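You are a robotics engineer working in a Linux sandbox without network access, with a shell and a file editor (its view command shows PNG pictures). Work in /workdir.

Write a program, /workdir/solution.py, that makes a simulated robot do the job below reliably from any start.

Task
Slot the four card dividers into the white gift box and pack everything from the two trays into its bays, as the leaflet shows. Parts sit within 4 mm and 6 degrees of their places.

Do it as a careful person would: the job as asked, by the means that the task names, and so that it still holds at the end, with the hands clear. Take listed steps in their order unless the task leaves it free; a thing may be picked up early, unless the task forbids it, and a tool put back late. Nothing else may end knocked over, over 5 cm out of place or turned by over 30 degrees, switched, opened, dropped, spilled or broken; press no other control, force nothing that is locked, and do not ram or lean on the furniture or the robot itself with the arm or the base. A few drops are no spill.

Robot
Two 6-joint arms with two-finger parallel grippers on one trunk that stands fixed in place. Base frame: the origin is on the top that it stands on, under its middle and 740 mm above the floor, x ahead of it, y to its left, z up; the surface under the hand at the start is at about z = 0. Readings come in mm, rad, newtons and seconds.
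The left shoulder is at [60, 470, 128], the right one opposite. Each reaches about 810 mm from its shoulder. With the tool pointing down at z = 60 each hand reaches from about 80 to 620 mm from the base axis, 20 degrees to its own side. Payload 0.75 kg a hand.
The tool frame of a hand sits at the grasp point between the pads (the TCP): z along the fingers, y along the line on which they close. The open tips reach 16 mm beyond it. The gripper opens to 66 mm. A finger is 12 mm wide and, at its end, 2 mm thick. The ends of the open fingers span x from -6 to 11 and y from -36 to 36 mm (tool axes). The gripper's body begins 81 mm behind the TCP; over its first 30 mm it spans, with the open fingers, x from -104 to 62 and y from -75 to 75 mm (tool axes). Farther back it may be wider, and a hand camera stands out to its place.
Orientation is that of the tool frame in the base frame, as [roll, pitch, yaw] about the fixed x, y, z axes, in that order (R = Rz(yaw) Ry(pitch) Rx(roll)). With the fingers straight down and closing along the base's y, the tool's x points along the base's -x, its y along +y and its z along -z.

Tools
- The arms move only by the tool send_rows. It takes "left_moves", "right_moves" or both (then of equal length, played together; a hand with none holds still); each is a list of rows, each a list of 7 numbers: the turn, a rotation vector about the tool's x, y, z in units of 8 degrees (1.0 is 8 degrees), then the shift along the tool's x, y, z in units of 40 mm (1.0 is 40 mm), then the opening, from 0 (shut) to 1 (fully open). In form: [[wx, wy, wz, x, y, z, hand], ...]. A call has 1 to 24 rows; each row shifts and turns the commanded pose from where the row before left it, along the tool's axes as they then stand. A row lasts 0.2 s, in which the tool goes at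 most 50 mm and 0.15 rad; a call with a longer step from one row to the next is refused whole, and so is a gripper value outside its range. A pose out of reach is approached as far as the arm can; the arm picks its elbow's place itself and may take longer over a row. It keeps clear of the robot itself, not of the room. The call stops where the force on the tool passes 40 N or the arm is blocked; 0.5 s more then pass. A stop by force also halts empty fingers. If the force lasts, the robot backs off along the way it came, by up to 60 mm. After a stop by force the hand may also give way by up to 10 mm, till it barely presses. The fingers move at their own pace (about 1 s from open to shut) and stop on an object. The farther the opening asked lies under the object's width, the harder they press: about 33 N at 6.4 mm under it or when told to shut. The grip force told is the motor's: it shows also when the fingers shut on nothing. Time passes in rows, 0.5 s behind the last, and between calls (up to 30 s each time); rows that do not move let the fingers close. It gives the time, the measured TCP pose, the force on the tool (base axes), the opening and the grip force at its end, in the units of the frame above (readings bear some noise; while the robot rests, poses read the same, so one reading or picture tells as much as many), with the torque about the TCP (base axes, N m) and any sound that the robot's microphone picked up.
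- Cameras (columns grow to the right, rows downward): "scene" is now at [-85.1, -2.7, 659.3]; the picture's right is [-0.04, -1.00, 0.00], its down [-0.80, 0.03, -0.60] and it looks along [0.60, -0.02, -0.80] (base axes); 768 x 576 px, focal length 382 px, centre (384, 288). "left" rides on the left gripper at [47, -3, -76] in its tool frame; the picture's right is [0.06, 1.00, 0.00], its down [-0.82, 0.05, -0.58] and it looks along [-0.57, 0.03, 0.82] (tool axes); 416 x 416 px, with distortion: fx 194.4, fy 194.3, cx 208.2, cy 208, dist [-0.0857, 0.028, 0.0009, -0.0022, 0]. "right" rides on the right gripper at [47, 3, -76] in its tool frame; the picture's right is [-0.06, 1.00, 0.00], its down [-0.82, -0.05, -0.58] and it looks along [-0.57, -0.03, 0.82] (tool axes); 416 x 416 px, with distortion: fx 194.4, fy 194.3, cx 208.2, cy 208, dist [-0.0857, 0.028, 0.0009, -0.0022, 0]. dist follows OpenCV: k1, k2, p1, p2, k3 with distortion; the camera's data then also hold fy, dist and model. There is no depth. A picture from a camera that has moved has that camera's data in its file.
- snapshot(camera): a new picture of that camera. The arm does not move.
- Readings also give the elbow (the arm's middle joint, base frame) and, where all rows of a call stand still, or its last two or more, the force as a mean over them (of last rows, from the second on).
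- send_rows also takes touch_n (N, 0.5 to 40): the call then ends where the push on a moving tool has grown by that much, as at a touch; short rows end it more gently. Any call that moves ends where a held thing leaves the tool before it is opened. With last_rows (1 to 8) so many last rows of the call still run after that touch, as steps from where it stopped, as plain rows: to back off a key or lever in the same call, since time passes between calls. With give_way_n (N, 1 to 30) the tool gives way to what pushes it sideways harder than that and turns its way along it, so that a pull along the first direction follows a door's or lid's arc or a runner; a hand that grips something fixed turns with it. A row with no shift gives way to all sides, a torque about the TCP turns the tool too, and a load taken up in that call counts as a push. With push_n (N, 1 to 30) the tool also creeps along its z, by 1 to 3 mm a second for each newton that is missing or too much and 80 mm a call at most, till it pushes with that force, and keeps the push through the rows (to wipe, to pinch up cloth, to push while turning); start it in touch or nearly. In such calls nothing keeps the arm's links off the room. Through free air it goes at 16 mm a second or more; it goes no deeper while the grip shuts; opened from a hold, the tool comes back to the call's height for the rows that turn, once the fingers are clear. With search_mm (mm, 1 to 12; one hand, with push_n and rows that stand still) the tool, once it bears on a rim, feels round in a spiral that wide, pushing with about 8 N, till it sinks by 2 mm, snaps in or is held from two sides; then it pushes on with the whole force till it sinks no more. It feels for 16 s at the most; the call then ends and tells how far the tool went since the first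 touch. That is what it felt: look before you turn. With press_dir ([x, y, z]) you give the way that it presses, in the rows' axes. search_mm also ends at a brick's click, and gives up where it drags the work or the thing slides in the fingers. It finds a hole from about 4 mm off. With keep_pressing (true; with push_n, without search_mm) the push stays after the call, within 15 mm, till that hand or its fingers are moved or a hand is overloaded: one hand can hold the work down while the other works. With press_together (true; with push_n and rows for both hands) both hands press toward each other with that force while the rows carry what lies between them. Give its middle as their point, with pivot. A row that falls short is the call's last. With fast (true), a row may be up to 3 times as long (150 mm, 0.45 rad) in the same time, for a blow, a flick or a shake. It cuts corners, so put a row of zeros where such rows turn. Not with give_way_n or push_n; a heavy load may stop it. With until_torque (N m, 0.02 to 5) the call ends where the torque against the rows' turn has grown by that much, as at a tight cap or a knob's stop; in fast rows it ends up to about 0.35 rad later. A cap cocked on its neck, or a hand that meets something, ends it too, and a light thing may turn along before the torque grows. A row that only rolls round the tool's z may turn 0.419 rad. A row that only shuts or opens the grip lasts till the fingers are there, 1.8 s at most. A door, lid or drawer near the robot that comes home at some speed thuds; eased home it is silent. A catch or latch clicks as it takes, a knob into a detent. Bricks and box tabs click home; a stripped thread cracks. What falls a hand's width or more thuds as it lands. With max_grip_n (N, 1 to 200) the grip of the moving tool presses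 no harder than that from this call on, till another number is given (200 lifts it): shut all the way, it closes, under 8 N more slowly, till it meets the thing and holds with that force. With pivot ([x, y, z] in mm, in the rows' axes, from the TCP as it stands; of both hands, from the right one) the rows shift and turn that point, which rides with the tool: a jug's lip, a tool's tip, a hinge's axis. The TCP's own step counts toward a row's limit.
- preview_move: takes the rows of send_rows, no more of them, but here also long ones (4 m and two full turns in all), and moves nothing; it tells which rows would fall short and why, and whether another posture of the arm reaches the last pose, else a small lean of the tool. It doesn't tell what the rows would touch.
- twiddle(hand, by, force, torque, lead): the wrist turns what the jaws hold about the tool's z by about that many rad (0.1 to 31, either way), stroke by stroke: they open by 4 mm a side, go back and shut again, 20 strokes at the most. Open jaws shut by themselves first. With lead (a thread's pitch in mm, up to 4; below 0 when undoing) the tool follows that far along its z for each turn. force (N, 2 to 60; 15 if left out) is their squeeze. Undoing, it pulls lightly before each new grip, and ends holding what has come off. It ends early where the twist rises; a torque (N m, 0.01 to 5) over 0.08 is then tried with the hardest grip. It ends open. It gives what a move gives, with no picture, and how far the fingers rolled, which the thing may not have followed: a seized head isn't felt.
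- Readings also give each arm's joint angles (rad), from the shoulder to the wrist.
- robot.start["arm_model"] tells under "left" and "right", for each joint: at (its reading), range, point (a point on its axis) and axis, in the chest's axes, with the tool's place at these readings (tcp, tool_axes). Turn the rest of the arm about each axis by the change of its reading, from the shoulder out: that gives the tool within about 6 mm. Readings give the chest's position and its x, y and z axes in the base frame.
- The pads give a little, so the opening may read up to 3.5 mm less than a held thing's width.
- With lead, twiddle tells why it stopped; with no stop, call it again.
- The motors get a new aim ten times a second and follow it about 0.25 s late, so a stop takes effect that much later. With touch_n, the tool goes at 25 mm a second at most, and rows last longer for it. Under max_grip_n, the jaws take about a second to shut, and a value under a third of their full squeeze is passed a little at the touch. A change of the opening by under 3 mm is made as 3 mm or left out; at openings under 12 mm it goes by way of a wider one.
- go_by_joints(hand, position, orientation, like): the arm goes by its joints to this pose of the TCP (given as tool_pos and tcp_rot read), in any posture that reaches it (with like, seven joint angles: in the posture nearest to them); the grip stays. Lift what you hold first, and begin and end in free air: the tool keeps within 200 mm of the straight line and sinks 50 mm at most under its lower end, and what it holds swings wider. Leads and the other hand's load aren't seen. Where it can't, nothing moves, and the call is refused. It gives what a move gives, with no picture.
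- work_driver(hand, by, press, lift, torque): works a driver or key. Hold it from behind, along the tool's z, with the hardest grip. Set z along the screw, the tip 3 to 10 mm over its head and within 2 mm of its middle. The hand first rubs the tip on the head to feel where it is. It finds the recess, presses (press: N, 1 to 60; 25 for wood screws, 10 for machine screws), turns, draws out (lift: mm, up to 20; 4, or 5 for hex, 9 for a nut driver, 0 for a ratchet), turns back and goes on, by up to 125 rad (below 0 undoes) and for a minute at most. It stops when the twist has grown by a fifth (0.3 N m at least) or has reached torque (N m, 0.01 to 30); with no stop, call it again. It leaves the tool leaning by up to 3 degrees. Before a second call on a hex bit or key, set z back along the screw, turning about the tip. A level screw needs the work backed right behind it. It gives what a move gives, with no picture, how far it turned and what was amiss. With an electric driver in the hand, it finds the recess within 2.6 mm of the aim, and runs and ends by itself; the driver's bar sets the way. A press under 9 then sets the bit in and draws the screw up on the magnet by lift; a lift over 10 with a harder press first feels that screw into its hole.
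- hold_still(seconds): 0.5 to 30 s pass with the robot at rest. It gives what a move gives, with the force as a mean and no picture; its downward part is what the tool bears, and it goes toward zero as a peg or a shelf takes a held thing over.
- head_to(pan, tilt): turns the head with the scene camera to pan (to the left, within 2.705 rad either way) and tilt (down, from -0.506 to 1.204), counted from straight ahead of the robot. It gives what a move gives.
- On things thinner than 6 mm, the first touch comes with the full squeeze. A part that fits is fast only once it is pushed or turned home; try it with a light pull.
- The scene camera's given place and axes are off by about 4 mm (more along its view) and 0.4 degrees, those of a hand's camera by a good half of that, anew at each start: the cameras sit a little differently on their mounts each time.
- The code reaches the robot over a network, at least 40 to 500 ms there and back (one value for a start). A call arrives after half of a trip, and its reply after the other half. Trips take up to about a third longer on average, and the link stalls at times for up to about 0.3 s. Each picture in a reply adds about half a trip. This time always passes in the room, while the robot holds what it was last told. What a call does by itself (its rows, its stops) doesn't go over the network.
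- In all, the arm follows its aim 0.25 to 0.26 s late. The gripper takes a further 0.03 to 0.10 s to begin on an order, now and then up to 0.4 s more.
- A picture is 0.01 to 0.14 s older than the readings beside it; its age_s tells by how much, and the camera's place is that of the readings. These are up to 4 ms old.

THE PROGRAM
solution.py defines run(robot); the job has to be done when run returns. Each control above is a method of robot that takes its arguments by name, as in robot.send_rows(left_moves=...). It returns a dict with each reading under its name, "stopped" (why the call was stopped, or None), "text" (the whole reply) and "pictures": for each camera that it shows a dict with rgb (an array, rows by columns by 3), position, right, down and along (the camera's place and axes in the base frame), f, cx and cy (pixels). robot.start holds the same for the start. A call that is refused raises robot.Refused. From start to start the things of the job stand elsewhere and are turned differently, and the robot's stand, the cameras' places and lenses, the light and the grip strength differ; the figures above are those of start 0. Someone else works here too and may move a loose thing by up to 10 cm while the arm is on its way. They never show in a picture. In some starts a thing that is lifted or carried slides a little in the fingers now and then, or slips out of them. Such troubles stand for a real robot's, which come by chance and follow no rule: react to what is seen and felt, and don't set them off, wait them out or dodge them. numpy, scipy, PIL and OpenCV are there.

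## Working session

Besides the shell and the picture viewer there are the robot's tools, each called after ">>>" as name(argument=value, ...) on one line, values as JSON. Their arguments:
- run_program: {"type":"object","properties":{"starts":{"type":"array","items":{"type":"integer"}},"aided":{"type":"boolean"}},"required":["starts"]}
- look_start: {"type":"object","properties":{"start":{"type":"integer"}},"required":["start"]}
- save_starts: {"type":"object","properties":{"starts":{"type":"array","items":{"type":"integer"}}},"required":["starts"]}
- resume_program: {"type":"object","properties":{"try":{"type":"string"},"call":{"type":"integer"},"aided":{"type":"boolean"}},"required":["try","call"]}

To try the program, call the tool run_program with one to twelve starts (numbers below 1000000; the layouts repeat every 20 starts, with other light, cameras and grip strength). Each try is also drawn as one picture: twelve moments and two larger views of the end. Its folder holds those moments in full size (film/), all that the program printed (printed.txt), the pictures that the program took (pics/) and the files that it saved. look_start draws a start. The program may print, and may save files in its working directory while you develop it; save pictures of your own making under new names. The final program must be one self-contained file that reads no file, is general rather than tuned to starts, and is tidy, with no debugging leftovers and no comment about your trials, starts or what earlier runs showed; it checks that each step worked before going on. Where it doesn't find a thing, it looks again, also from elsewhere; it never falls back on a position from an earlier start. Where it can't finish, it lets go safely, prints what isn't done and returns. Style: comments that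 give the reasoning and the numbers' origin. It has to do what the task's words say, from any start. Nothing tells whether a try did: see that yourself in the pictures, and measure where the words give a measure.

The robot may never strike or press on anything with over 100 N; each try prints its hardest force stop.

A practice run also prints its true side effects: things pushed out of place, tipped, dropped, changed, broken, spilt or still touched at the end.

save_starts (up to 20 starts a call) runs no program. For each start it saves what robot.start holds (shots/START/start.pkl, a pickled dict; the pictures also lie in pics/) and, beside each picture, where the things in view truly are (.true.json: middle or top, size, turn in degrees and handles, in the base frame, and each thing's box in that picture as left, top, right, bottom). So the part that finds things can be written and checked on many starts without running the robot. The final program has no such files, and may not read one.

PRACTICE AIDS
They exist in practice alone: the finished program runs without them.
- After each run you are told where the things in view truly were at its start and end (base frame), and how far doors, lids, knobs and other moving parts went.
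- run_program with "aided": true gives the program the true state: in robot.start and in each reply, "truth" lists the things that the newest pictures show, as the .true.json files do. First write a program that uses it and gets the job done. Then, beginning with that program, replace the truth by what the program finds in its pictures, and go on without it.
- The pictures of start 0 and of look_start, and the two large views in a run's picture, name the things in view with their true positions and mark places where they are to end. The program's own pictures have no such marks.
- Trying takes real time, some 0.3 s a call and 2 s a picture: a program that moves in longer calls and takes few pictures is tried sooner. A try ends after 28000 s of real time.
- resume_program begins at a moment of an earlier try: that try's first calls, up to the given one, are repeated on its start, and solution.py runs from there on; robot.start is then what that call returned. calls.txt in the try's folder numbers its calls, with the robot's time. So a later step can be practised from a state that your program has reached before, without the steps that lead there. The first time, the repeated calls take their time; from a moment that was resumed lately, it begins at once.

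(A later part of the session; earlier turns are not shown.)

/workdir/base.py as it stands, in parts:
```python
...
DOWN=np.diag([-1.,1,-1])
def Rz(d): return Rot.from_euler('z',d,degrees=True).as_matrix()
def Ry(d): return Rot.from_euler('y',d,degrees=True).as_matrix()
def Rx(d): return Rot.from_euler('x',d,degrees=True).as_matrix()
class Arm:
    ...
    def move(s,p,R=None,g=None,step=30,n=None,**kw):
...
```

View /workdir/v/b.png

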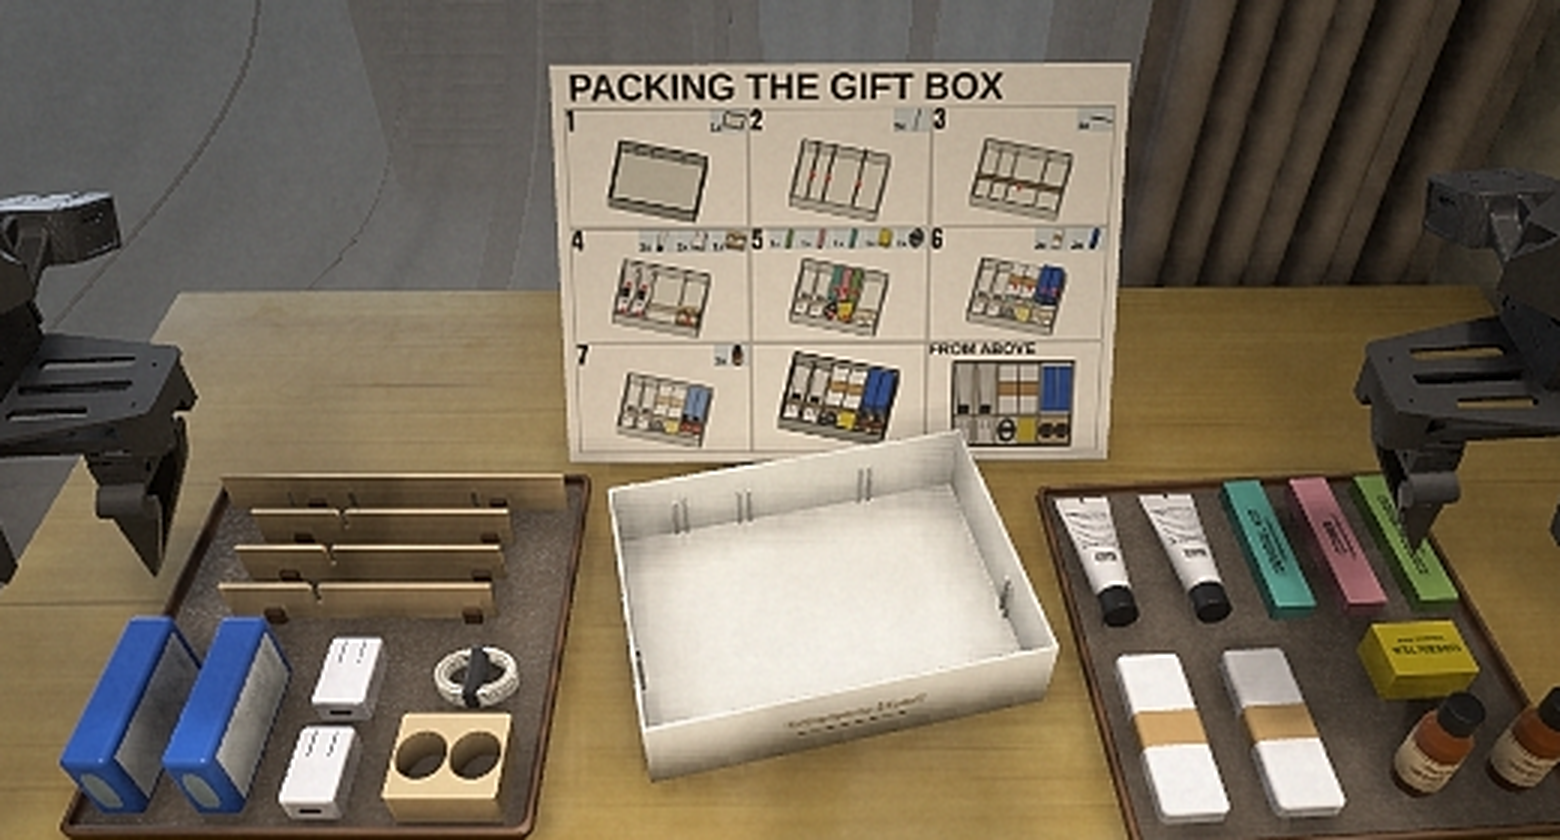

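```bash
cd /workdir; cat base.py > solution.py; cat >> solution.py <<'EOF'
def camto(A,target,dist,R):
    al=R@np.array([-0.57,0,0.82]); c=np.array(target,float)-al*dist
    p=c-R@np.array([47,0,-76.])
    A.move(p,R); A.r.snapshot(camera=A.side)
def run(robot):
    L=Arm(robot,'left'); Rr=Arm(robot,'right')
    L.move([250,330,250])
    up=np.array([0.5,0,0.866])
    R=Ry(-25)@DOWN
    def P(y,s): return np.array([524,y,0])+up*s
    Rr.move([420,-170,230],R)
    for y,s,d in ((-170,215,135),(-170,130,130),(-170,75,135)):
        camto(Rr,P(y,s+12),d,R)
    Rr.move([470,-170,130])
    for y,s,d in ((-36,215,150),(-36,130,130),(-36,85,140)):
        camto(Rr,P(y,s+12),d,R)
    Rr.move([420,-170,200])
    # right tray
    for p,yaw in (([400,-255,90],0),([400,-390,90],0),([320,-255,90],0),([300,-410,130],0),([380,-330,110],90),([380,-330,110],-60)):
        Rr.move([p[0],p[1],140],Rz(yaw)@DOWN); Rr.move(p); robot.snapshot(camera='right')
    Rr.move([250,-330,250],DOWN)
    L.move([420,100,200],R)
    for y,s,d in ((98,130,130),(98,75,135)):
        camto(L,P(y,s+12),d,R)
    L.move([400,100,200],DOWN)
    for p,yaw in (([400,40,100],12),([420,40,50],12),([390,0,150],12),([380,50,60],102),([380,0,100],102)):
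        L.move([p[0],p[1],140],Rz(yaw)@DOWN); L.move(p); robot.snapshot(camera='left')
    L.move([380,100,150],DOWN)
    for p,yaw in (([370,320,75],0),([440,320,75],0),([460,230,75],0),([300,240,80],0),([300,370,110],0),([410,290,90],90),([410,290,90],-90)):
        L.move([p[0],p[1],140],Rz(yaw)@DOWN); L.move(p); robot.snapshot(camera='left')
EOF
```

```text
(no output)
```

>>> run_program(starts=[0])

```text
start 0: the program ran to its end; ended at 96 s after 79 calls; force stops 0; side effects: none; picture: runs/004_start0/film.png
truly, at the start (base frame, mm): white gift box middle [377.0, -21.0, 31.0], turned -78.0 degrees; short divider middle [442.0, 290.0, 22.0], turned -90.0 degrees; short divider middle [410.0, 290.0, 22.0], turned -90.0 degrees; short divider middle [378.0, 291.0, 22.0], turned -90.0 degrees; long divider middle [475.0, 290.0, 22.0], turned -90.0 degrees; bottle insert middle [259.0, 204.0, 19.0], turned -90.0 degrees; gift bottle middle [255.0, -384.0, 46.0], turned -87.0 degrees; gift bottle middle [258.0, -444.0, 46.0], turned -87.0 degrees; spare battery middle [287.0, 399.0, 36.0], turned -90.0 degrees; travel charger middle [322.0, 283.0, 16.0], turned -90.0 degrees; cream gift tube middle [418.0, -223.0, 18.0], turned -87.0 degrees; spare battery middle [286.0, 341.0, 36.0], turned -90.0 degrees; travel charger middle [258.0, 284.0, 16.0], turned -90.0 degrees; cream gift tube middle [422.0, -287.0, 18.0], turned -87.0 degrees; coiled cable middle [325.0, 203.0, 13.0], turned 0.0 degrees; tea carton middle [329.0, -411.0, 19.0], turned 3.0 degrees
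truly, at the end (base frame, mm): white gift box middle [362.0, -26.0, 31.0], turned -84.0 degrees; short divider middle [441.0, 290.0, 22.0], turned -90.0 degrees; short divider middle [410.0, 290.0, 22.0], turned -90.0 degrees; short divider middle [378.0, 291.0, 22.0], turned -90.0 degrees; long divider middle [475.0, 290.0, 22.0], turned -90.0 degrees; bottle insert middle [259.0, 204.0, 19.0], turned -90.0 degrees; gift bottle middle [233.0, -433.0, 24.0], turned -52.0 degrees; gift bottle middle [259.0, -445.0, 46.0], turned -87.0 degrees; spare battery middle [287.0, 399.0, 36.0], turned -90.0 degrees; travel charger middle [322.0, 283.0, 16.0], turned -90.0 degrees; cream gift tube middle [418.0, -223.0, 18.0], turned -87.0 degrees; spare battery middle [286.0, 341.0, 36.0], turned -90.0 degrees; travel charger middle [258.0, 284.0, 16.0], turned -90.0 degrees; cream gift tube middle [422.0, -287.0, 18.0], turned -87.0 degrees; coiled cable middle [325.0, 203.0, 13.0], turned 0.0 degrees; tea carton middle [329.0, -411.0, 19.0], turned 3.0 degrees
one []
left t 51.6 cmd [400.  40. 100.] err [ 0.1 -0.5 -0.3] [-0.11  0.09  0.01] F [5.4, -5.8, 3.3] None []
left t 52.9 cmd [420.  40. 140.] err [-1.9 -0.5  0.6] [-0.31 -0.07 -0.05] F [-17.4, 20.4, -6.5] None []
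left t 54.1 cmd [420.  40.  50.] err [-1.  -0.7 -6.2] [0.37 0.61 0.12] F [11.3, -14.3, 2.0] None []
left t 55.7 cmd [390.   0. 140.] err [ 5.   6.6 -8.7] [-0.29 -0.18 -0.11] F [-5.0, 7.8, -0.3] None []
left t 56.5 cmd [390.   0. 150.] err [  3.7   7.2 -15.6] [-0.31 -0.07 -0.11] F [-3.4, 6.2, 0.3] None []
left t 60.1 cmd [380.  50. 140.] err [  2.3   5.2 -32. ] [ 1.34  0.9  -0.66] F [12.2, -16.9, 0.5] None []
left t 61.4 cmd [380.  50.  60.] err [ 2.9  5.8 -9.1] [-0.47 -0.54 -0.32] F [1.5, -2.8, 5.1] None []
left t 63.1 cmd [380.   0. 140.] err [  2.9   7.9 -15.2] [-0.13 -0.24 -0.04] F [-14.6, 23.6, -7.2] None []
left t 64.1 cmd [380.   0. 100.] err [  3.6   7.2 -22. ] [0.52 0.32 0.02] F [10.1, -14.7, 3.8] None []
left t 68.0 cmd [380. 100. 150.] err [  2.    4.2 -30.3] [0.83 0.92 0.31] F [12.7, -15.9, 2.0] None []
left t 70.2 cmd [370. 320. 140.] err [  3.2   3.6 -22.8] [-0.21  0.8   0.21] F [11.9, -6.7, 0.4] None []
left t 71.4 cmd [370. 320.  75.] err [  4.8   3.8 -13.7] [-1.01 -0.69  0.2 ] F [1.2, -0.5, 4.7] None []
left t 73.1 cmd [440. 320. 140.] err [ -1.3   6.7 -19.2] [-0.89 -0.23  0.2 ] F [-13.3, 4.0, -2.5] None []
left t 74.3 cmd [440. 320.  75.] err [  2.7   5.7 -14.6] [-0.89 -0.58  0.32] F [2.0, -1.2, 5.1] None []
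left t 75.9 cmd [460. 230. 140.] err [  1.4   9.5 -16.5] [-0.89 -0.12  0.2 ] F [-13.5, 7.5, -3.3] None []
left t 77.2 cmd [460. 230.  75.] err [  3.6   6.9 -10. ] [-1.01 -0.52  0.32] F [3.3, 0.0, 4.9] None []
left t 79.2 cmd [300. 240. 140.] err [  5.8   6.7 -23.5] [-0.32  0.29  0.21] F [9.7, -7.4, -0.7] None []
left t 80.2 cmd [300. 240.  80.] err [  4.    5.7 -11.5] [-1.01 -0.69  0.2 ] F [2.5, -0.8, 4.7] None []
left t 82.1 cmd [300. 370. 140.] err [  3.4   4.2 -22.3] [-0.61  0.06  0.09] F [10.6, -4.6, -1.6] None []
left t 82.9 cmd [300. 370. 110.] err [  2.5   6.  -14.8] [-1.01 -0.8   0.08] F [0.9, -1.8, 5.9] None []
left t 86.5 cmd [410. 290. 140.] err [  0.1   7.6 -17.8] [-0.69 -0.26 -0.12] F [-10.8, 6.3, -3.4] None []
left t 87.5 cmd [410. 290.  90.] err [  3.1   5.8 -13.4] [-1.03 -0.61  0.11] F [1.5, -0.8, 5.3] None []
left t 94.4 cmd [410. 290. 140.] err [  0.4   7.2 -30. ] [0.11 1.58 0.59] F [0.6, 0.3, -7.9] None []
left t 95.4 cmd [410. 290.  90.] err [  5.3   5.1 -11.2] [-0.91 -0.61  0.42] F [1.4, -0.3, 5.0] None []
```

```bash
cd /workdir; head -36 runs/004_start0/printed.txt | cut -c1-130; ls runs/004_start0/pics/*.png | xargs -n1 basename | tr '\n' ' '
```

```text
left t 2.2 cmd [250. 330. 250.] err [-0.1 -1.6 -0.8] [-0.4  -0.17 -0.06] F [7.0, -7.3, 4.9] None []
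right t 3.7 cmd [ 420. -170.  230.] err [-0.8  3.7 -9. ] [-0.71  1.28  0.17] F [10.6, 13.8, 4.6] None []
right t 5.6 cmd [ 595.69 -170.    215.37] err [-1.19 -1.1  -0.57] [0.29 0.31 0.04] F [-15.7, -11.2, -6.1] None []
right t 7.1 cmd [ 557.51 -170.    139.25] err [  2.69   2.   -15.95] [-0.45  1.51  0.  ] F [18.4, 13.6, 1.3] None []
right t 8.3 cmd [ 525.69 -170.     94.13] err [ -0.59  -0.5  -16.43] [-0.77  1.74 -0.02] F [15.8, 11.7, -1.6] None []
right t 9.7 cmd [ 470. -170.  130.] err [  3.3   1.1 -13.1] [-0.4   0.99  0.03] F [13.3, 10.8, -1.7] None []
right t 11.5 cmd [582.74 -36.   222.91] err [-41.44 -47.3  -33.01] [0.08 0.19 0.07] F [-8.0, -8.2, -1.2] None []
right t 13.1 cmd [557.51 -36.   139.25] err [-39.41 -47.6  -51.65] [-0.92  1.39 -0.09] F [19.0, 18.9, 0.1] None []
right t 14.3 cmd [526.38 -36.   105.3 ] err [-35.88 -51.1  -38.9 ] [-0.91  0.07  0.41] F [15.2, 14.3, 4.2] None []
right t 16.5 cmd [ 420. -170.  200.] err [-39.7 -45.8 -39.2] [-0.19  0.31  0.12] F [8.6, 9.2, -0.8] None []
right t 18.0 cmd [ 400. -255.  140.] err [-38.9 -46.4 -25.2] [ 1.01 -1.2   0.39] F [0.8, 0.5, 2.6] None []
right t 19.0 cmd [ 400. -255.   90.] err [-39.4 -47.  -26.2] [ 0.9  -0.63  0.33] F [1.4, 1.4, 5.6] None []
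right t 21.0 cmd [ 400. -390.  140.] err [-40.8 -46.7 -37.8] [0.78 0.8  0.2 ] F [7.7, 0.9, -4.9] None []
right t 22.1 cmd [ 400. -390.   90.] err [-40.1 -45.3 -27.4] [ 0.89 -0.63 -0.02] F [0.6, -0.2, 5.6] None []
right t 24.1 cmd [ 320. -255.  140.] err [-41.2 -48.7 -38.9] [-0.32  0.8  -0.09] F [1.3, 1.0, -8.9] None []
right t 25.1 cmd [ 320. -255.   90.] err [-38.5 -44.6 -27.8] [ 0.78 -0.63 -0.09] F [0.3, 0.7, 5.1] None []
right t 27.1 cmd [ 300. -410.  140.] err [-39.5 -45.8 -34.6] [0.61 0.12 0.09] F [9.8, 1.9, -1.0] None []
right t 28.0 cmd [ 300. -410.  130.] err [-40.7 -47.2 -31. ] [ 0.61 -0.52  0.03] F [2.6, -0.4, 4.4] None []
right t 31.6 cmd [ 380. -330.  140.] err [-42.8 -48.2 -33. ] [ 0.8  -0.32 -0.3 ] F [-10.4, -3.9, -2.3] None []
right t 32.4 cmd [ 380. -330.  110.] err [-39.3 -46.  -28.7] [ 0.8  -0.49 -0.02] F [1.4, 0.0, 5.2] None []
right t 37.7 cmd [ 380. -330.  140.] err [-42.8 -47.4 -39.3] [0.23 0.97 0.1 ] F [3.5, 0.6, -7.9] None []
right t 38.5 cmd [ 380. -330.  110.] err [-40.3 -46.5 -26.4] [ 0.75 -0.73 -0.14] F [0.3, 0.2, 6.0] None []
right t 41.1 cmd [ 250. -330.  250.] err [-40.9 -49.6 -37.7] [ 0.32  0.4  -0.61] F [2.4, 0.0, -7.0] None []
left t 43.8 cmd [420. 100. 200.] err [-3.7  2.7  0.7] [-0.19  0.42  0.18] F [-8.4, 12.8, -4.5] None []
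left t 45.8 cmd [557.51  98.   139.25] err [-2.11 -1.2   1.15] [-0.29  0.13  0.07] F [-18.5, 17.2, -5.6] None []
left t 47.0 cmd [525.69  98.    94.13] err [ -0.79   2.   -19.43] [1.19 1.62 0.15] F [19.1, -17.6, -0.1] None []
left t 49.2 cmd [400. 100. 200.] err [  1.4  -0.3 -16.7] [ 1.58  1.2  -0.34] F [-0.6, 1.1, -7.0] None []
left t 50.4 cmd [400.  40. 140.] err [-1.8  2.   2.8] [ 0.05  0.19 -0.22] F [-14.4, 18.9, -5.8] None []
left t 51.6 cmd [400.  40. 100.] err [ 0.1 -0.5 -0.3] [-0.11  0.09  0.01] F [5.4, -5.8, 3.3] None []
left t 52.9 cmd [420.  40. 140.] err [-1.9 -0.5  0.6] [-0.31 -0.07 -0.05] F [-17.4, 20.4, -6.5] None []
left t 54.1 cmd [420.  40.  50.] err [-1.  -0.7 -6.2] [0.37 0.61 0.12] F [11.3, -14.3, 2.0] None []
left t 55.7 cmd [390.   0. 140.] err [ 5.   6.6 -8.7] [-0.29 -0.18 -0.11] F [-5.0, 7.8, -0.3] None []
left t 56.5 cmd [390.   0. 150.] err [  3.7   7.2 -15.6] [-0.31 -0.07 -0.11] F [-3.4, 6.2, 0.3] None []
left t 60.1 cmd [380.  50. 140.] err [  2.3   5.2 -32. ] [ 1.34  0.9  -0.66] F [12.2, -16.9, 0.5] None []
left t 61.4 cmd [380.  50.  60.] err [ 2.9  5.8 -9.1] [-0.47 -0.54 -0.32] F [1.5, -2.8, 5.1] None []
left t 63.1 cmd [380.   0. 140.] err [  2.9   7.9 -15.2] [-0.13 -0.24 -0.04] F [-14.6, 23.6, -7.2] None []
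000_left.png 000_right.png 000_scene.png 005_right.png 007_right.png 009_right.png 013_right.png 015_right.png 017_right.png 022_right.png 026_right.png 029_right.png 033_right.png 037_right.png 041_right.png 046_left.png 048_left.png 053_left.png 056_left.png 060_left.png 064_left.png 067_left.png 072_left.png 076_left.png 079_left.png 083_left.png 086_left.png 090_left.png 095_left.png 
```

View /workdir/runs/004_start0/film.png

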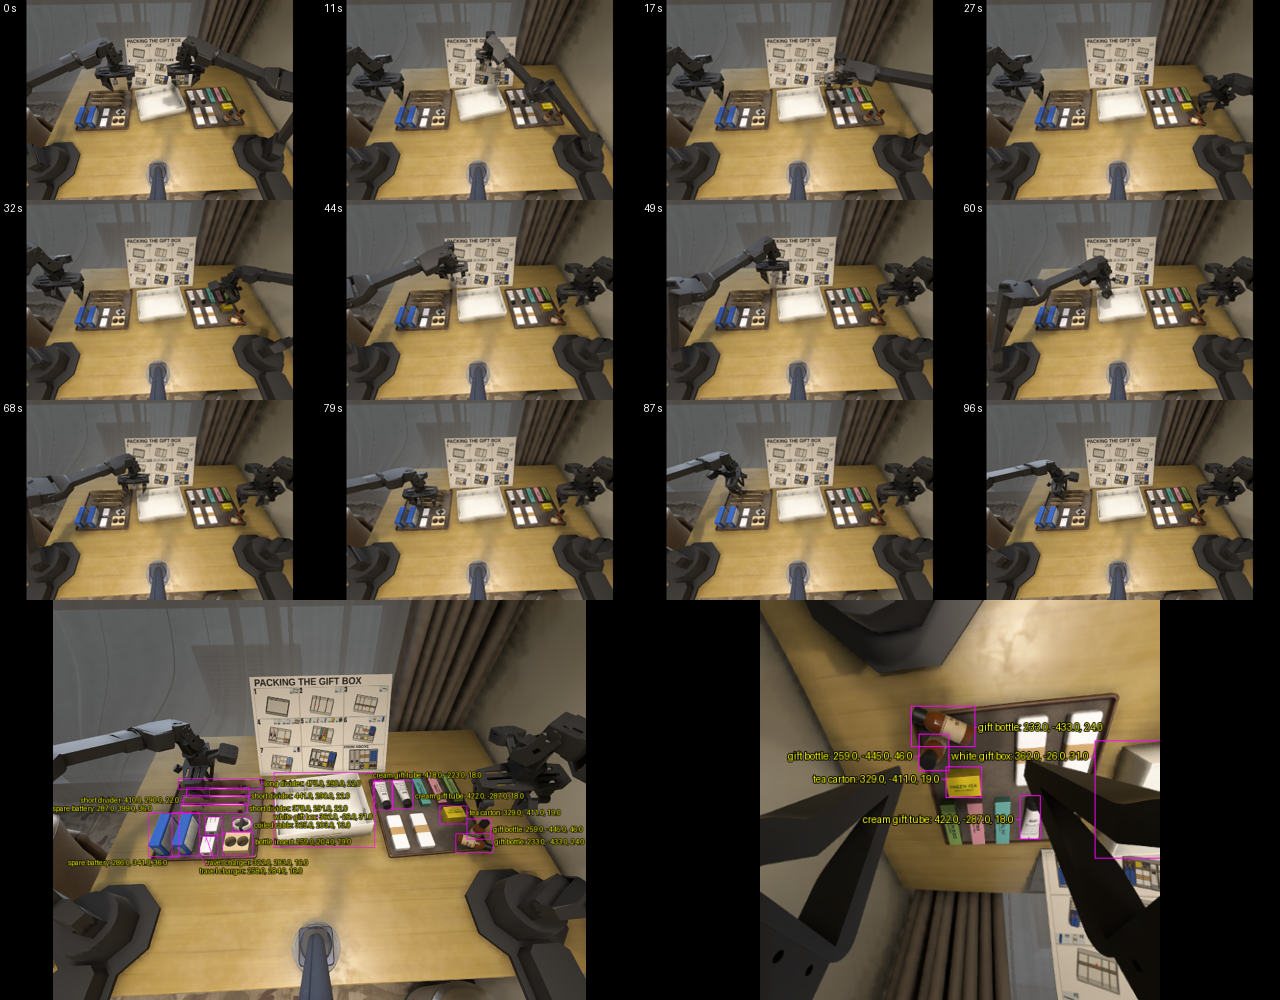

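```bash
cd /workdir; cat > mont.py <<'EOF'
import sys
from PIL import Image, ImageDraw
# usage: mont.py out cols size rot files...
out,cols,size,rot=sys.argv[1],int(sys.argv[2]),int(sys.argv[3]),int(sys.argv[4]); fs=sys.argv[5:]
W=Image.new('RGB',(cols*size,((len(fs)+cols-1)//cols)*size))
for i,f in enumerate(fs):
    im=Image.open(f).convert('RGB').rotate(rot); s=size/max(im.size)
    im=im.resize((int(im.size[0]*s),int(im.size[1]*s)),Image.LANCZOS)
    ImageDraw.Draw(im).text((4,4),f.split('/')[-1],fill=(255,255,0))
    W.paste(im,((i%cols)*size,(i//cols)*size))
W.save(out)
EOF
python3 -c "
from PIL import Image
W=Image.new('RGB',(1800,1200))
for i,n in enumerate(['005_right','007_right','009_right','015_right','046_left','048_left']):
    W.paste(Image.open(f'runs/004_start0/pics/{n}.png').rotate(180).crop((88,110,328,350)).resize((600,600),Image.LANCZOS),((i%3)*600,(i//3)*600))
W.save('v/a.png')"
```

```text
(no output)
```

View /workdir/v/a.png

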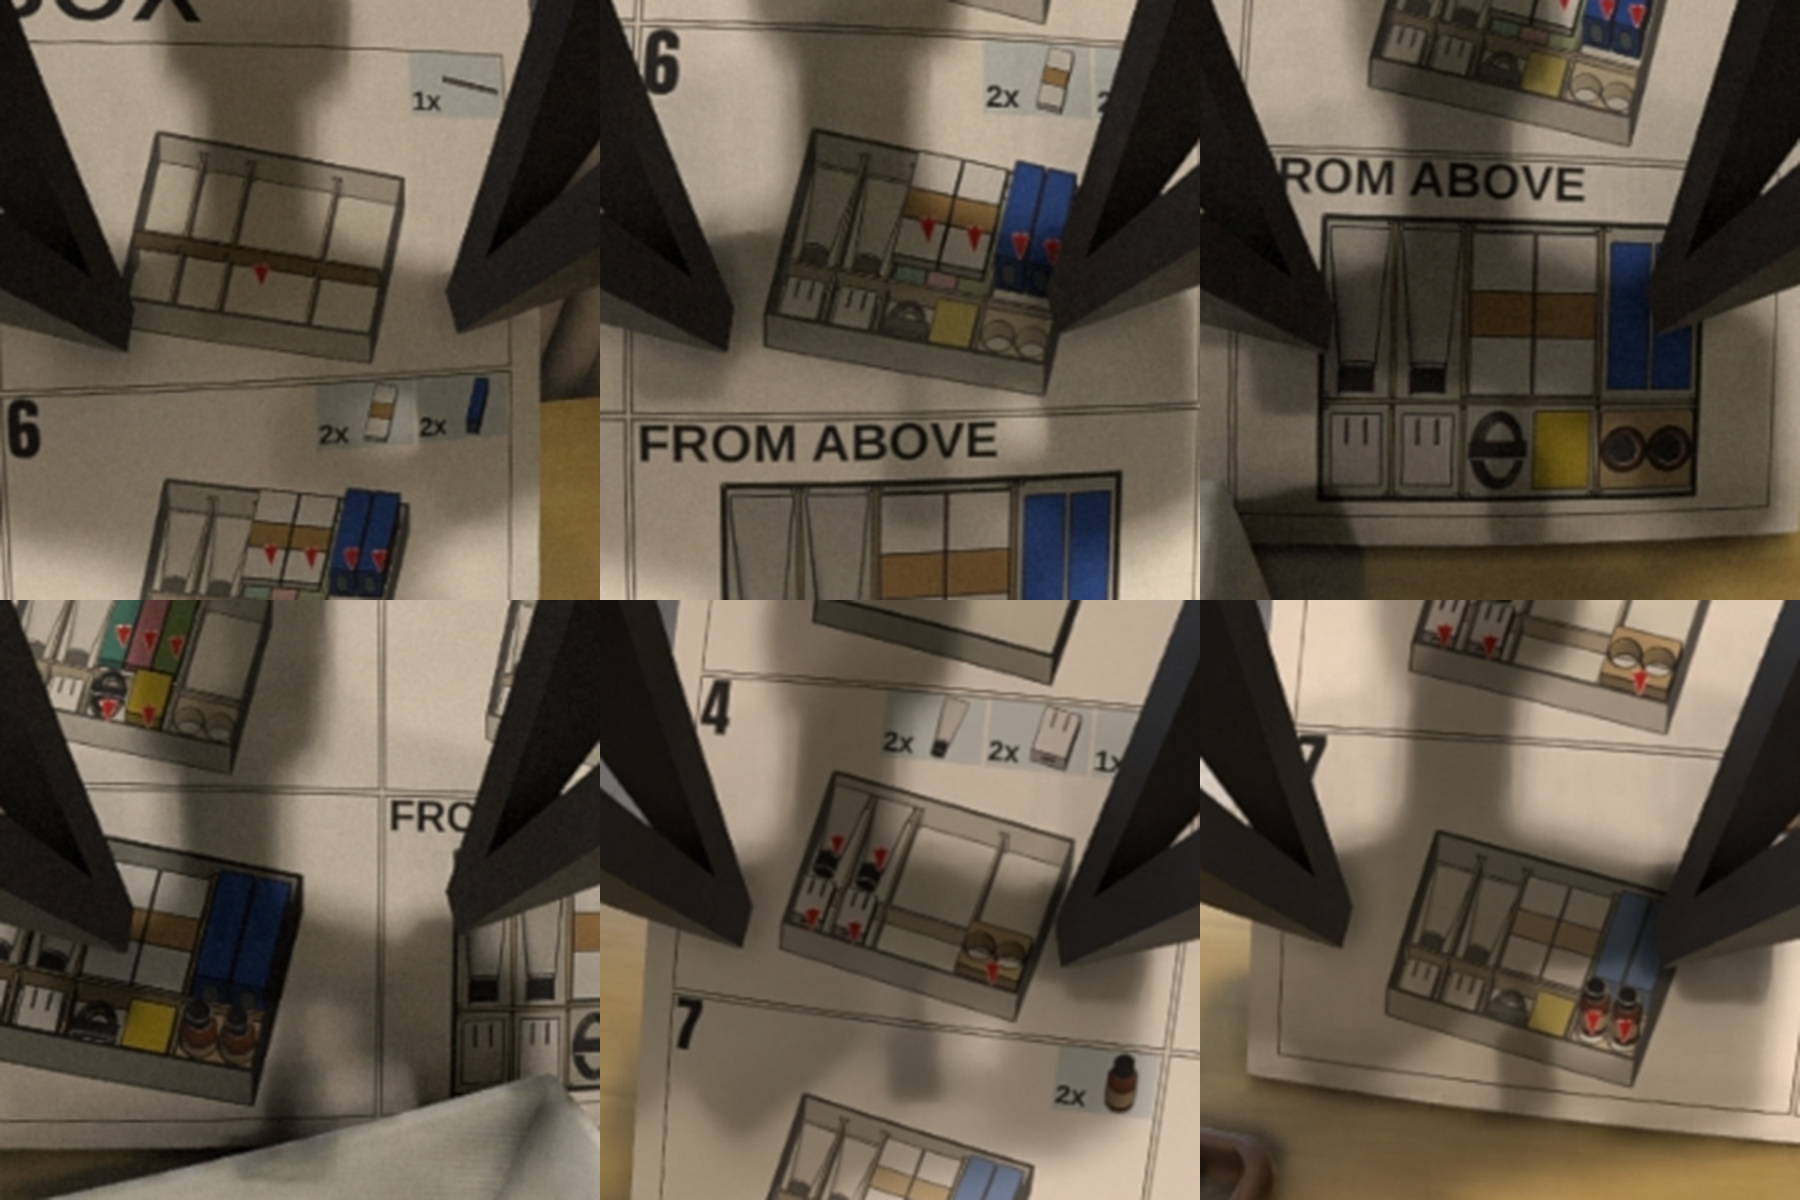

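```bash
cd /workdir; P=runs/004_start0/pics; python3 mont.py v/a.png 3 620 180 $P/053_left.png $P/056_left.png $P/060_left.png $P/064_left.png $P/067_left.png $P/072_left.png $P/076_left.png $P/079_left.png $P/083_left.png; python3 mont.py v/b.png 3 620 180 $P/086_left.png $P/090_left.png $P/095_left.png $P/022_right.png $P/026_right.png $P/029_right.png $P/033_right.png $P/037_right.png $P/041_right.png
```

```text
(no output)
```

View /workdir/v/a.png

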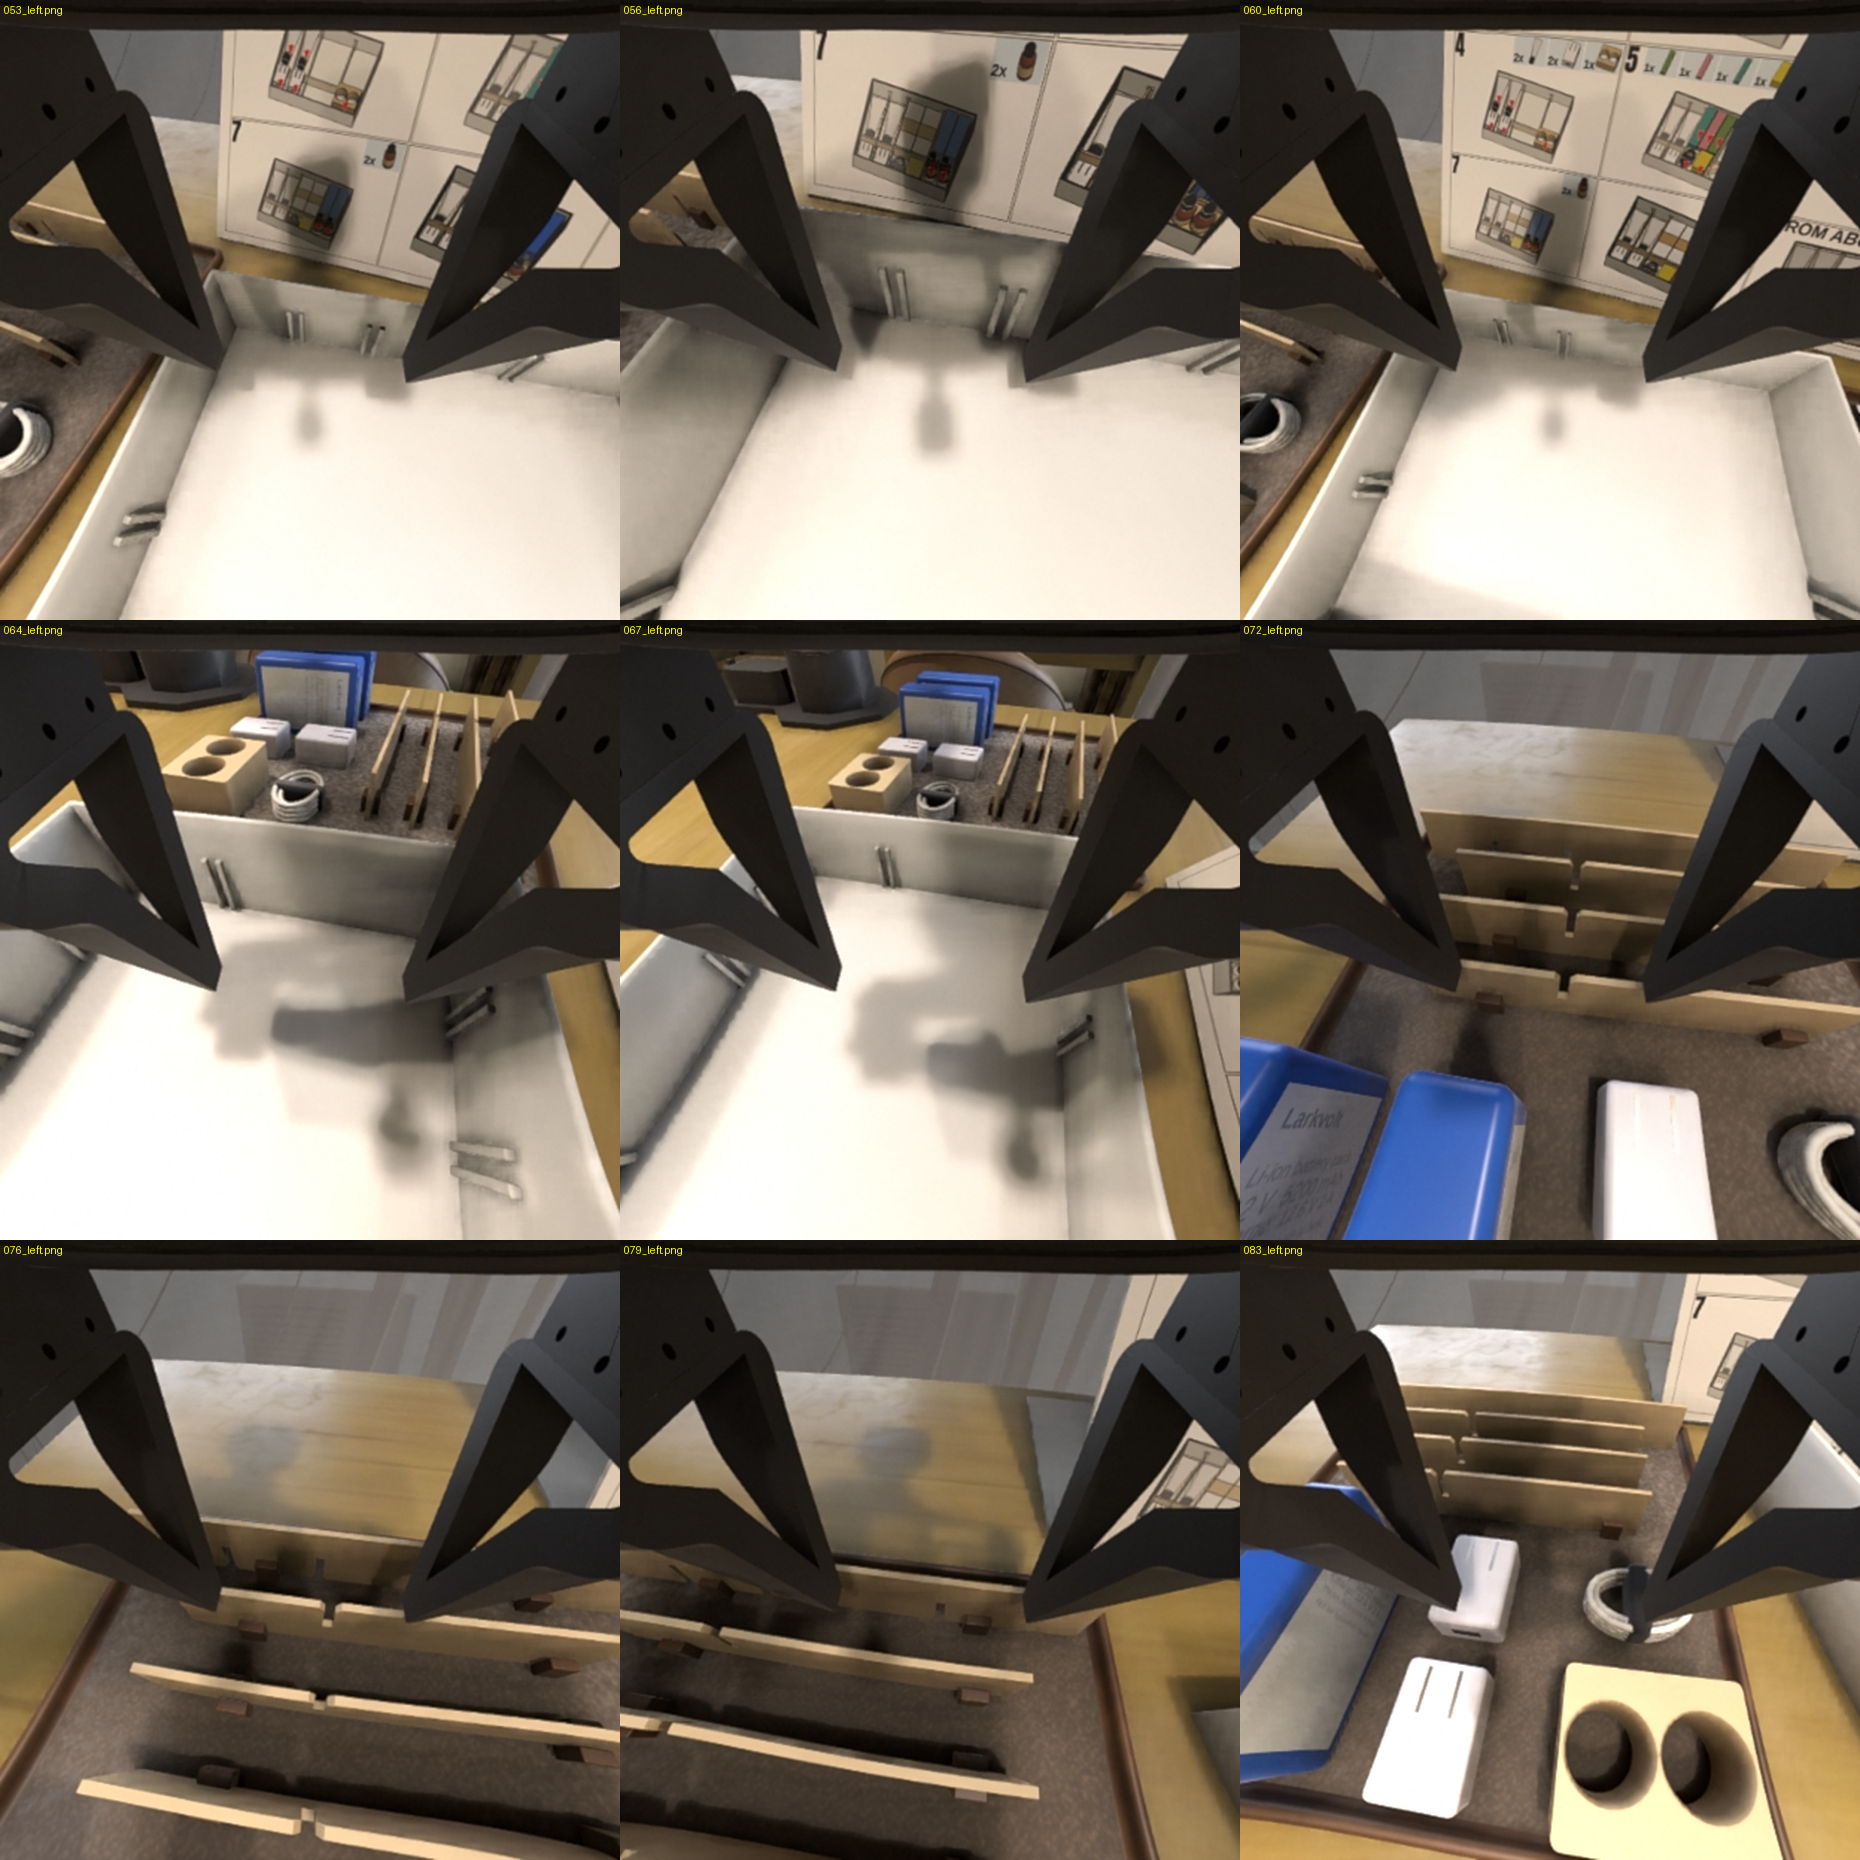

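View /workdir/v/b.png

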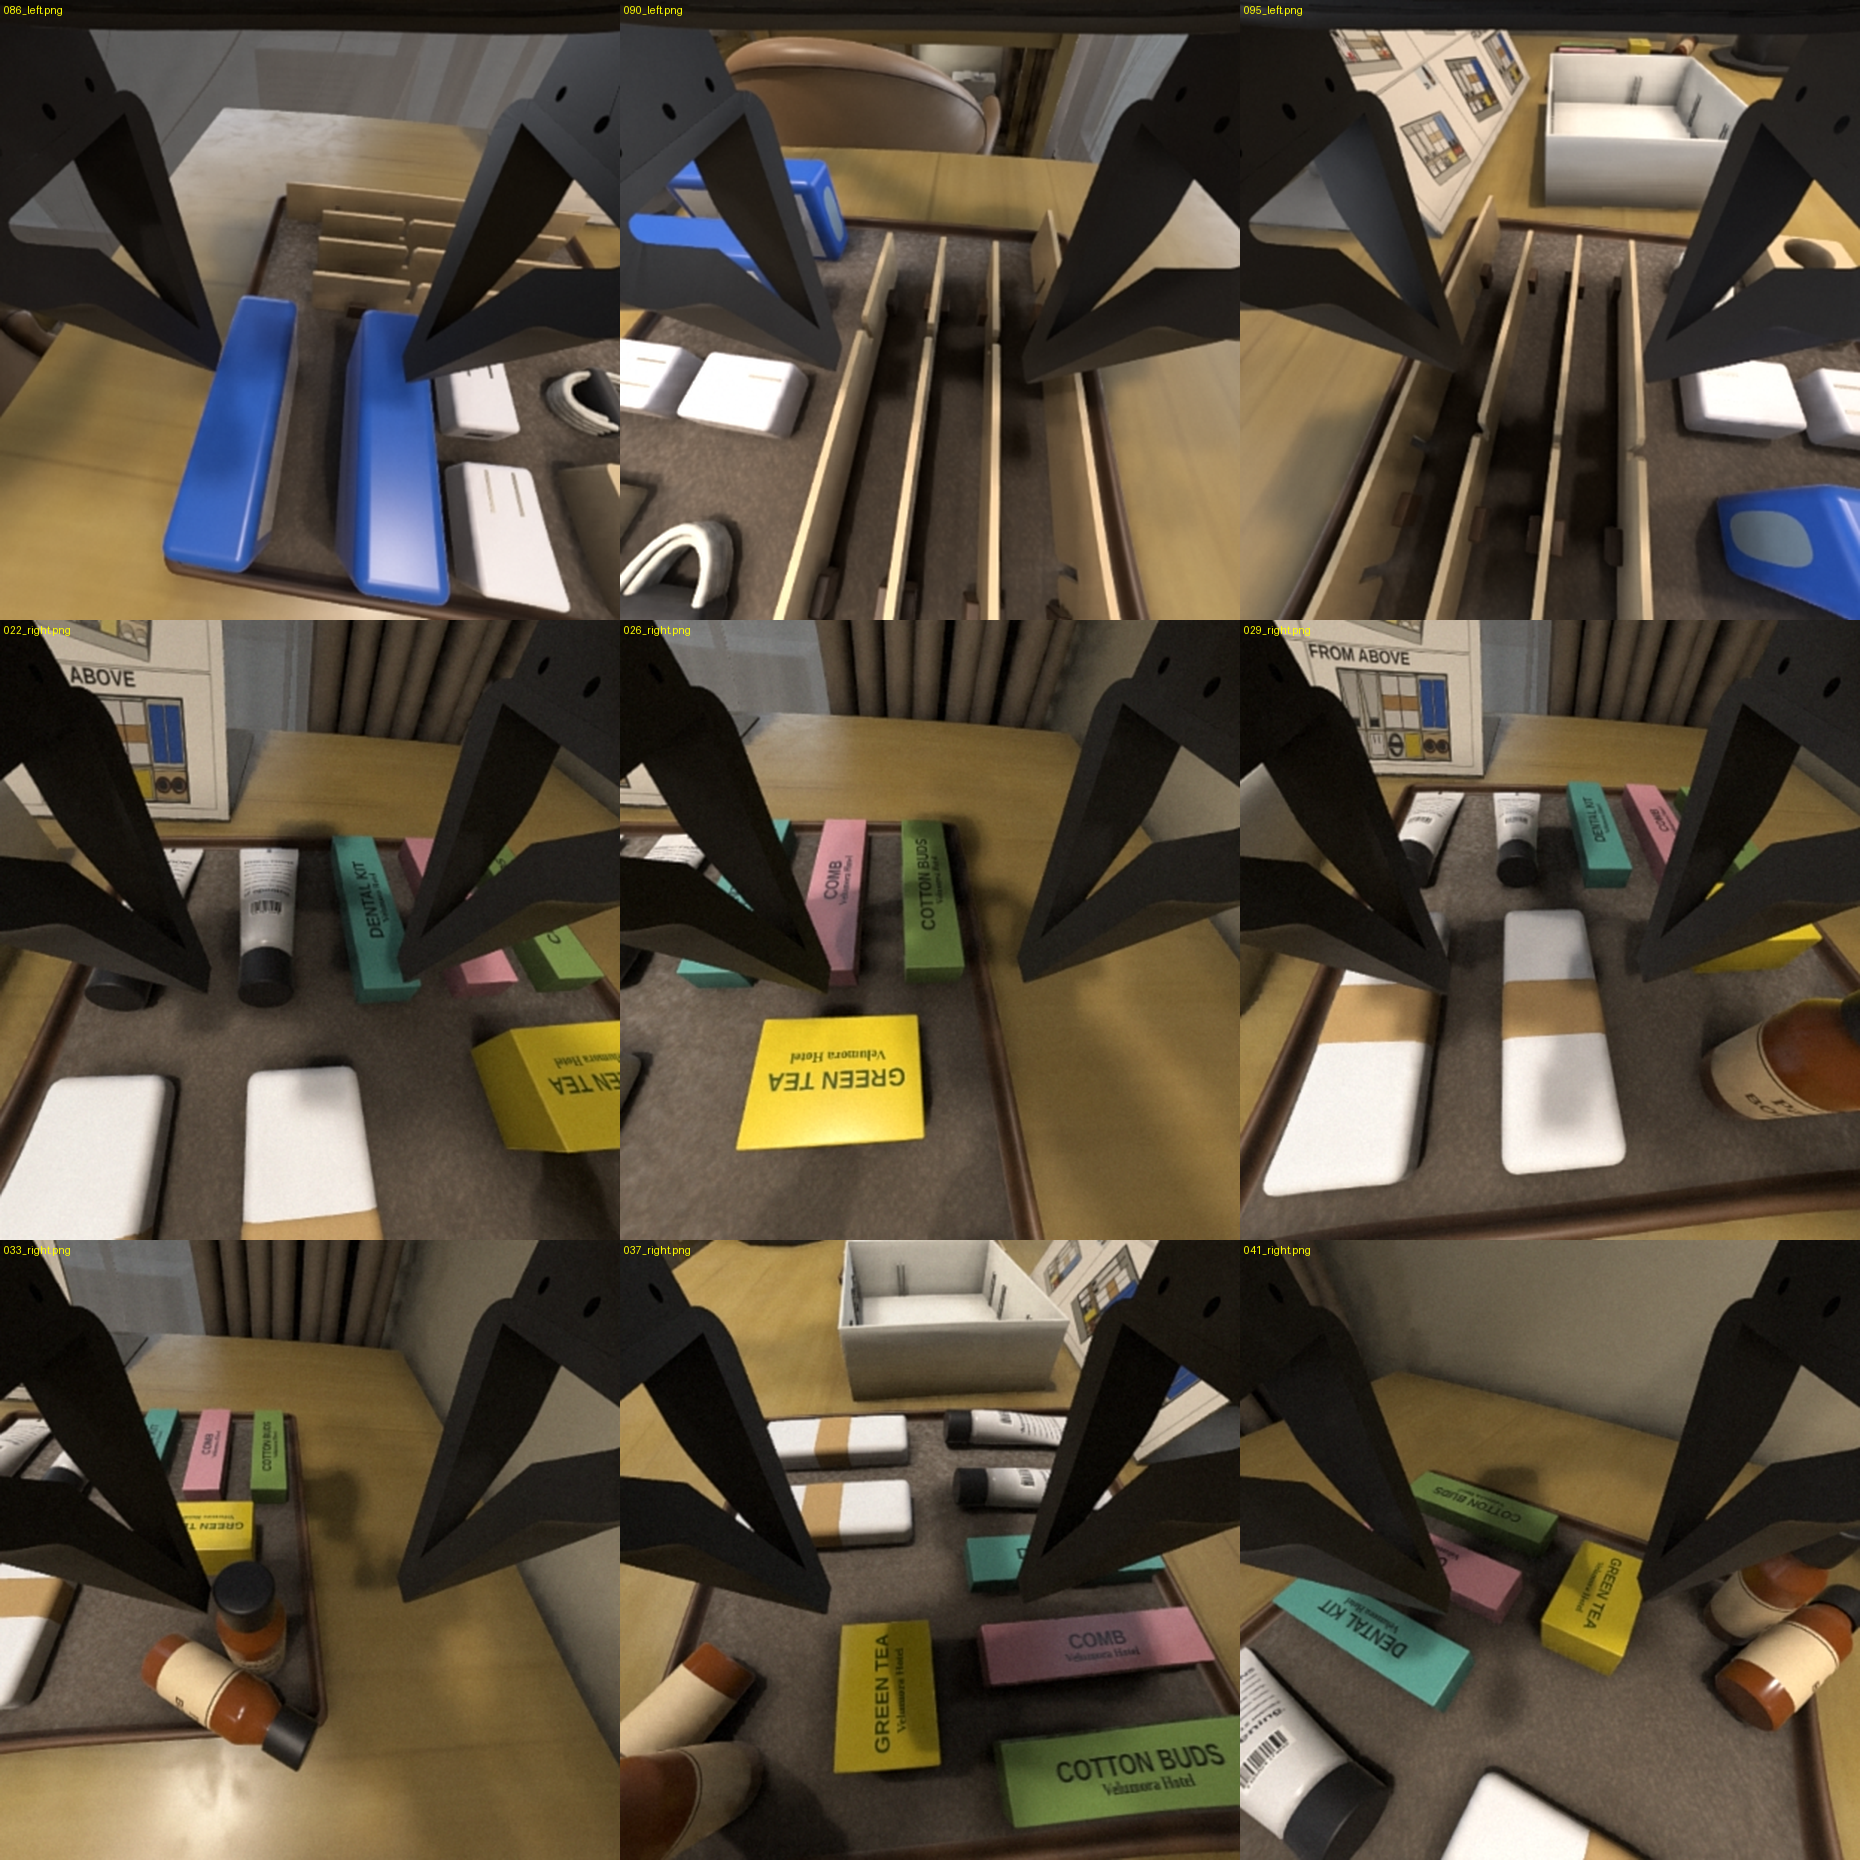

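```bash
cd /workdir; cat base.py > solution.py; cat >> solution.py <<'EOF'
def run(robot):
    t0=time.time()
    log=[]
    L=Arm(robot,'left'); Rr=Arm(robot,'right')
    def rec(A,tag):
        r={k:v for k,v in A.last.items() if k not in('pictures',)}
        log.append(dict(side=A.side,tag=tag,p=A.p.copy(),R=A.R.copy(),r=r))
        head=r['text'].split('t: ')[0]
        if head.strip(): print('TEXT',head)
    def gbj(A,p,R):
        A.last=robot.go_by_joints(hand=A.side,position=[float(v) for v in p],orientation=[float(v) for v in Rot.from_matrix(R).as_euler('xyz')])
        A.p=np.array(p,float);A.R=R; rec(A,'gbj')
    def snap(A):
        r=robot.snapshot(camera=A.side); A.last=r; rec(A,'snap'); log[-1]['pic']=r['pictures'][A.side]
    rng=np.random.default_rng(0)
    gbj(Rr,[250,-330,250],DOWN); gbj(L,[300,150,200],DOWN)
    print(robot.preview_move(left_moves=[[0,0,0,0,0,1,1]])['text'])
    print(robot.preview_move(left_moves=[[0,0,0,-10,0,1,1]])['text'])
    for A,sg in ((L,1),(Rr,-1)):
        for i in range(24):
            p=np.array([rng.uniform(300,420),-30+sg*rng.uniform(-50,110),rng.uniform(120,190)])
            R=Rz(rng.uniform(-30,30)+(0 if i<14 else 90*sg))@Rx(rng.uniform(-12,12))@Ry(rng.uniform(-12,12))@DOWN
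            A.move(p,R); rec(A,'big'); snap(A)
            if i%6==0:
                A.last=robot.hold_still(seconds=3); rec(A,'hold')
        A.move([360,-20,140],DOWN); rec(A,'big')
        for ax in range(3):
            for d in (2,2,2,2,2,2,-2,-2,-2,-2,-2,-2,-2,-2,-2,-2,-2,-2):
                A.move(A.p+np.eye(3)[ax]*d*(1.5 if ax==2 else 1)); rec(A,'small')
        for ax in (Rx,Ry,Rz):
            for d in (1,1,1,-1,-1,-1,-1,-1,-1):
                A.move(A.p,ax(d*0.5)@A.R); rec(A,'smallrot')
        A.move([250,330*sg,250],DOWN); rec(A,'big')
    pickle.dump((robot.start['arm_model'],log),open('log.pkl','wb'))
    print('real',time.time()-t0)
EOF
```

```text
(no output)
```

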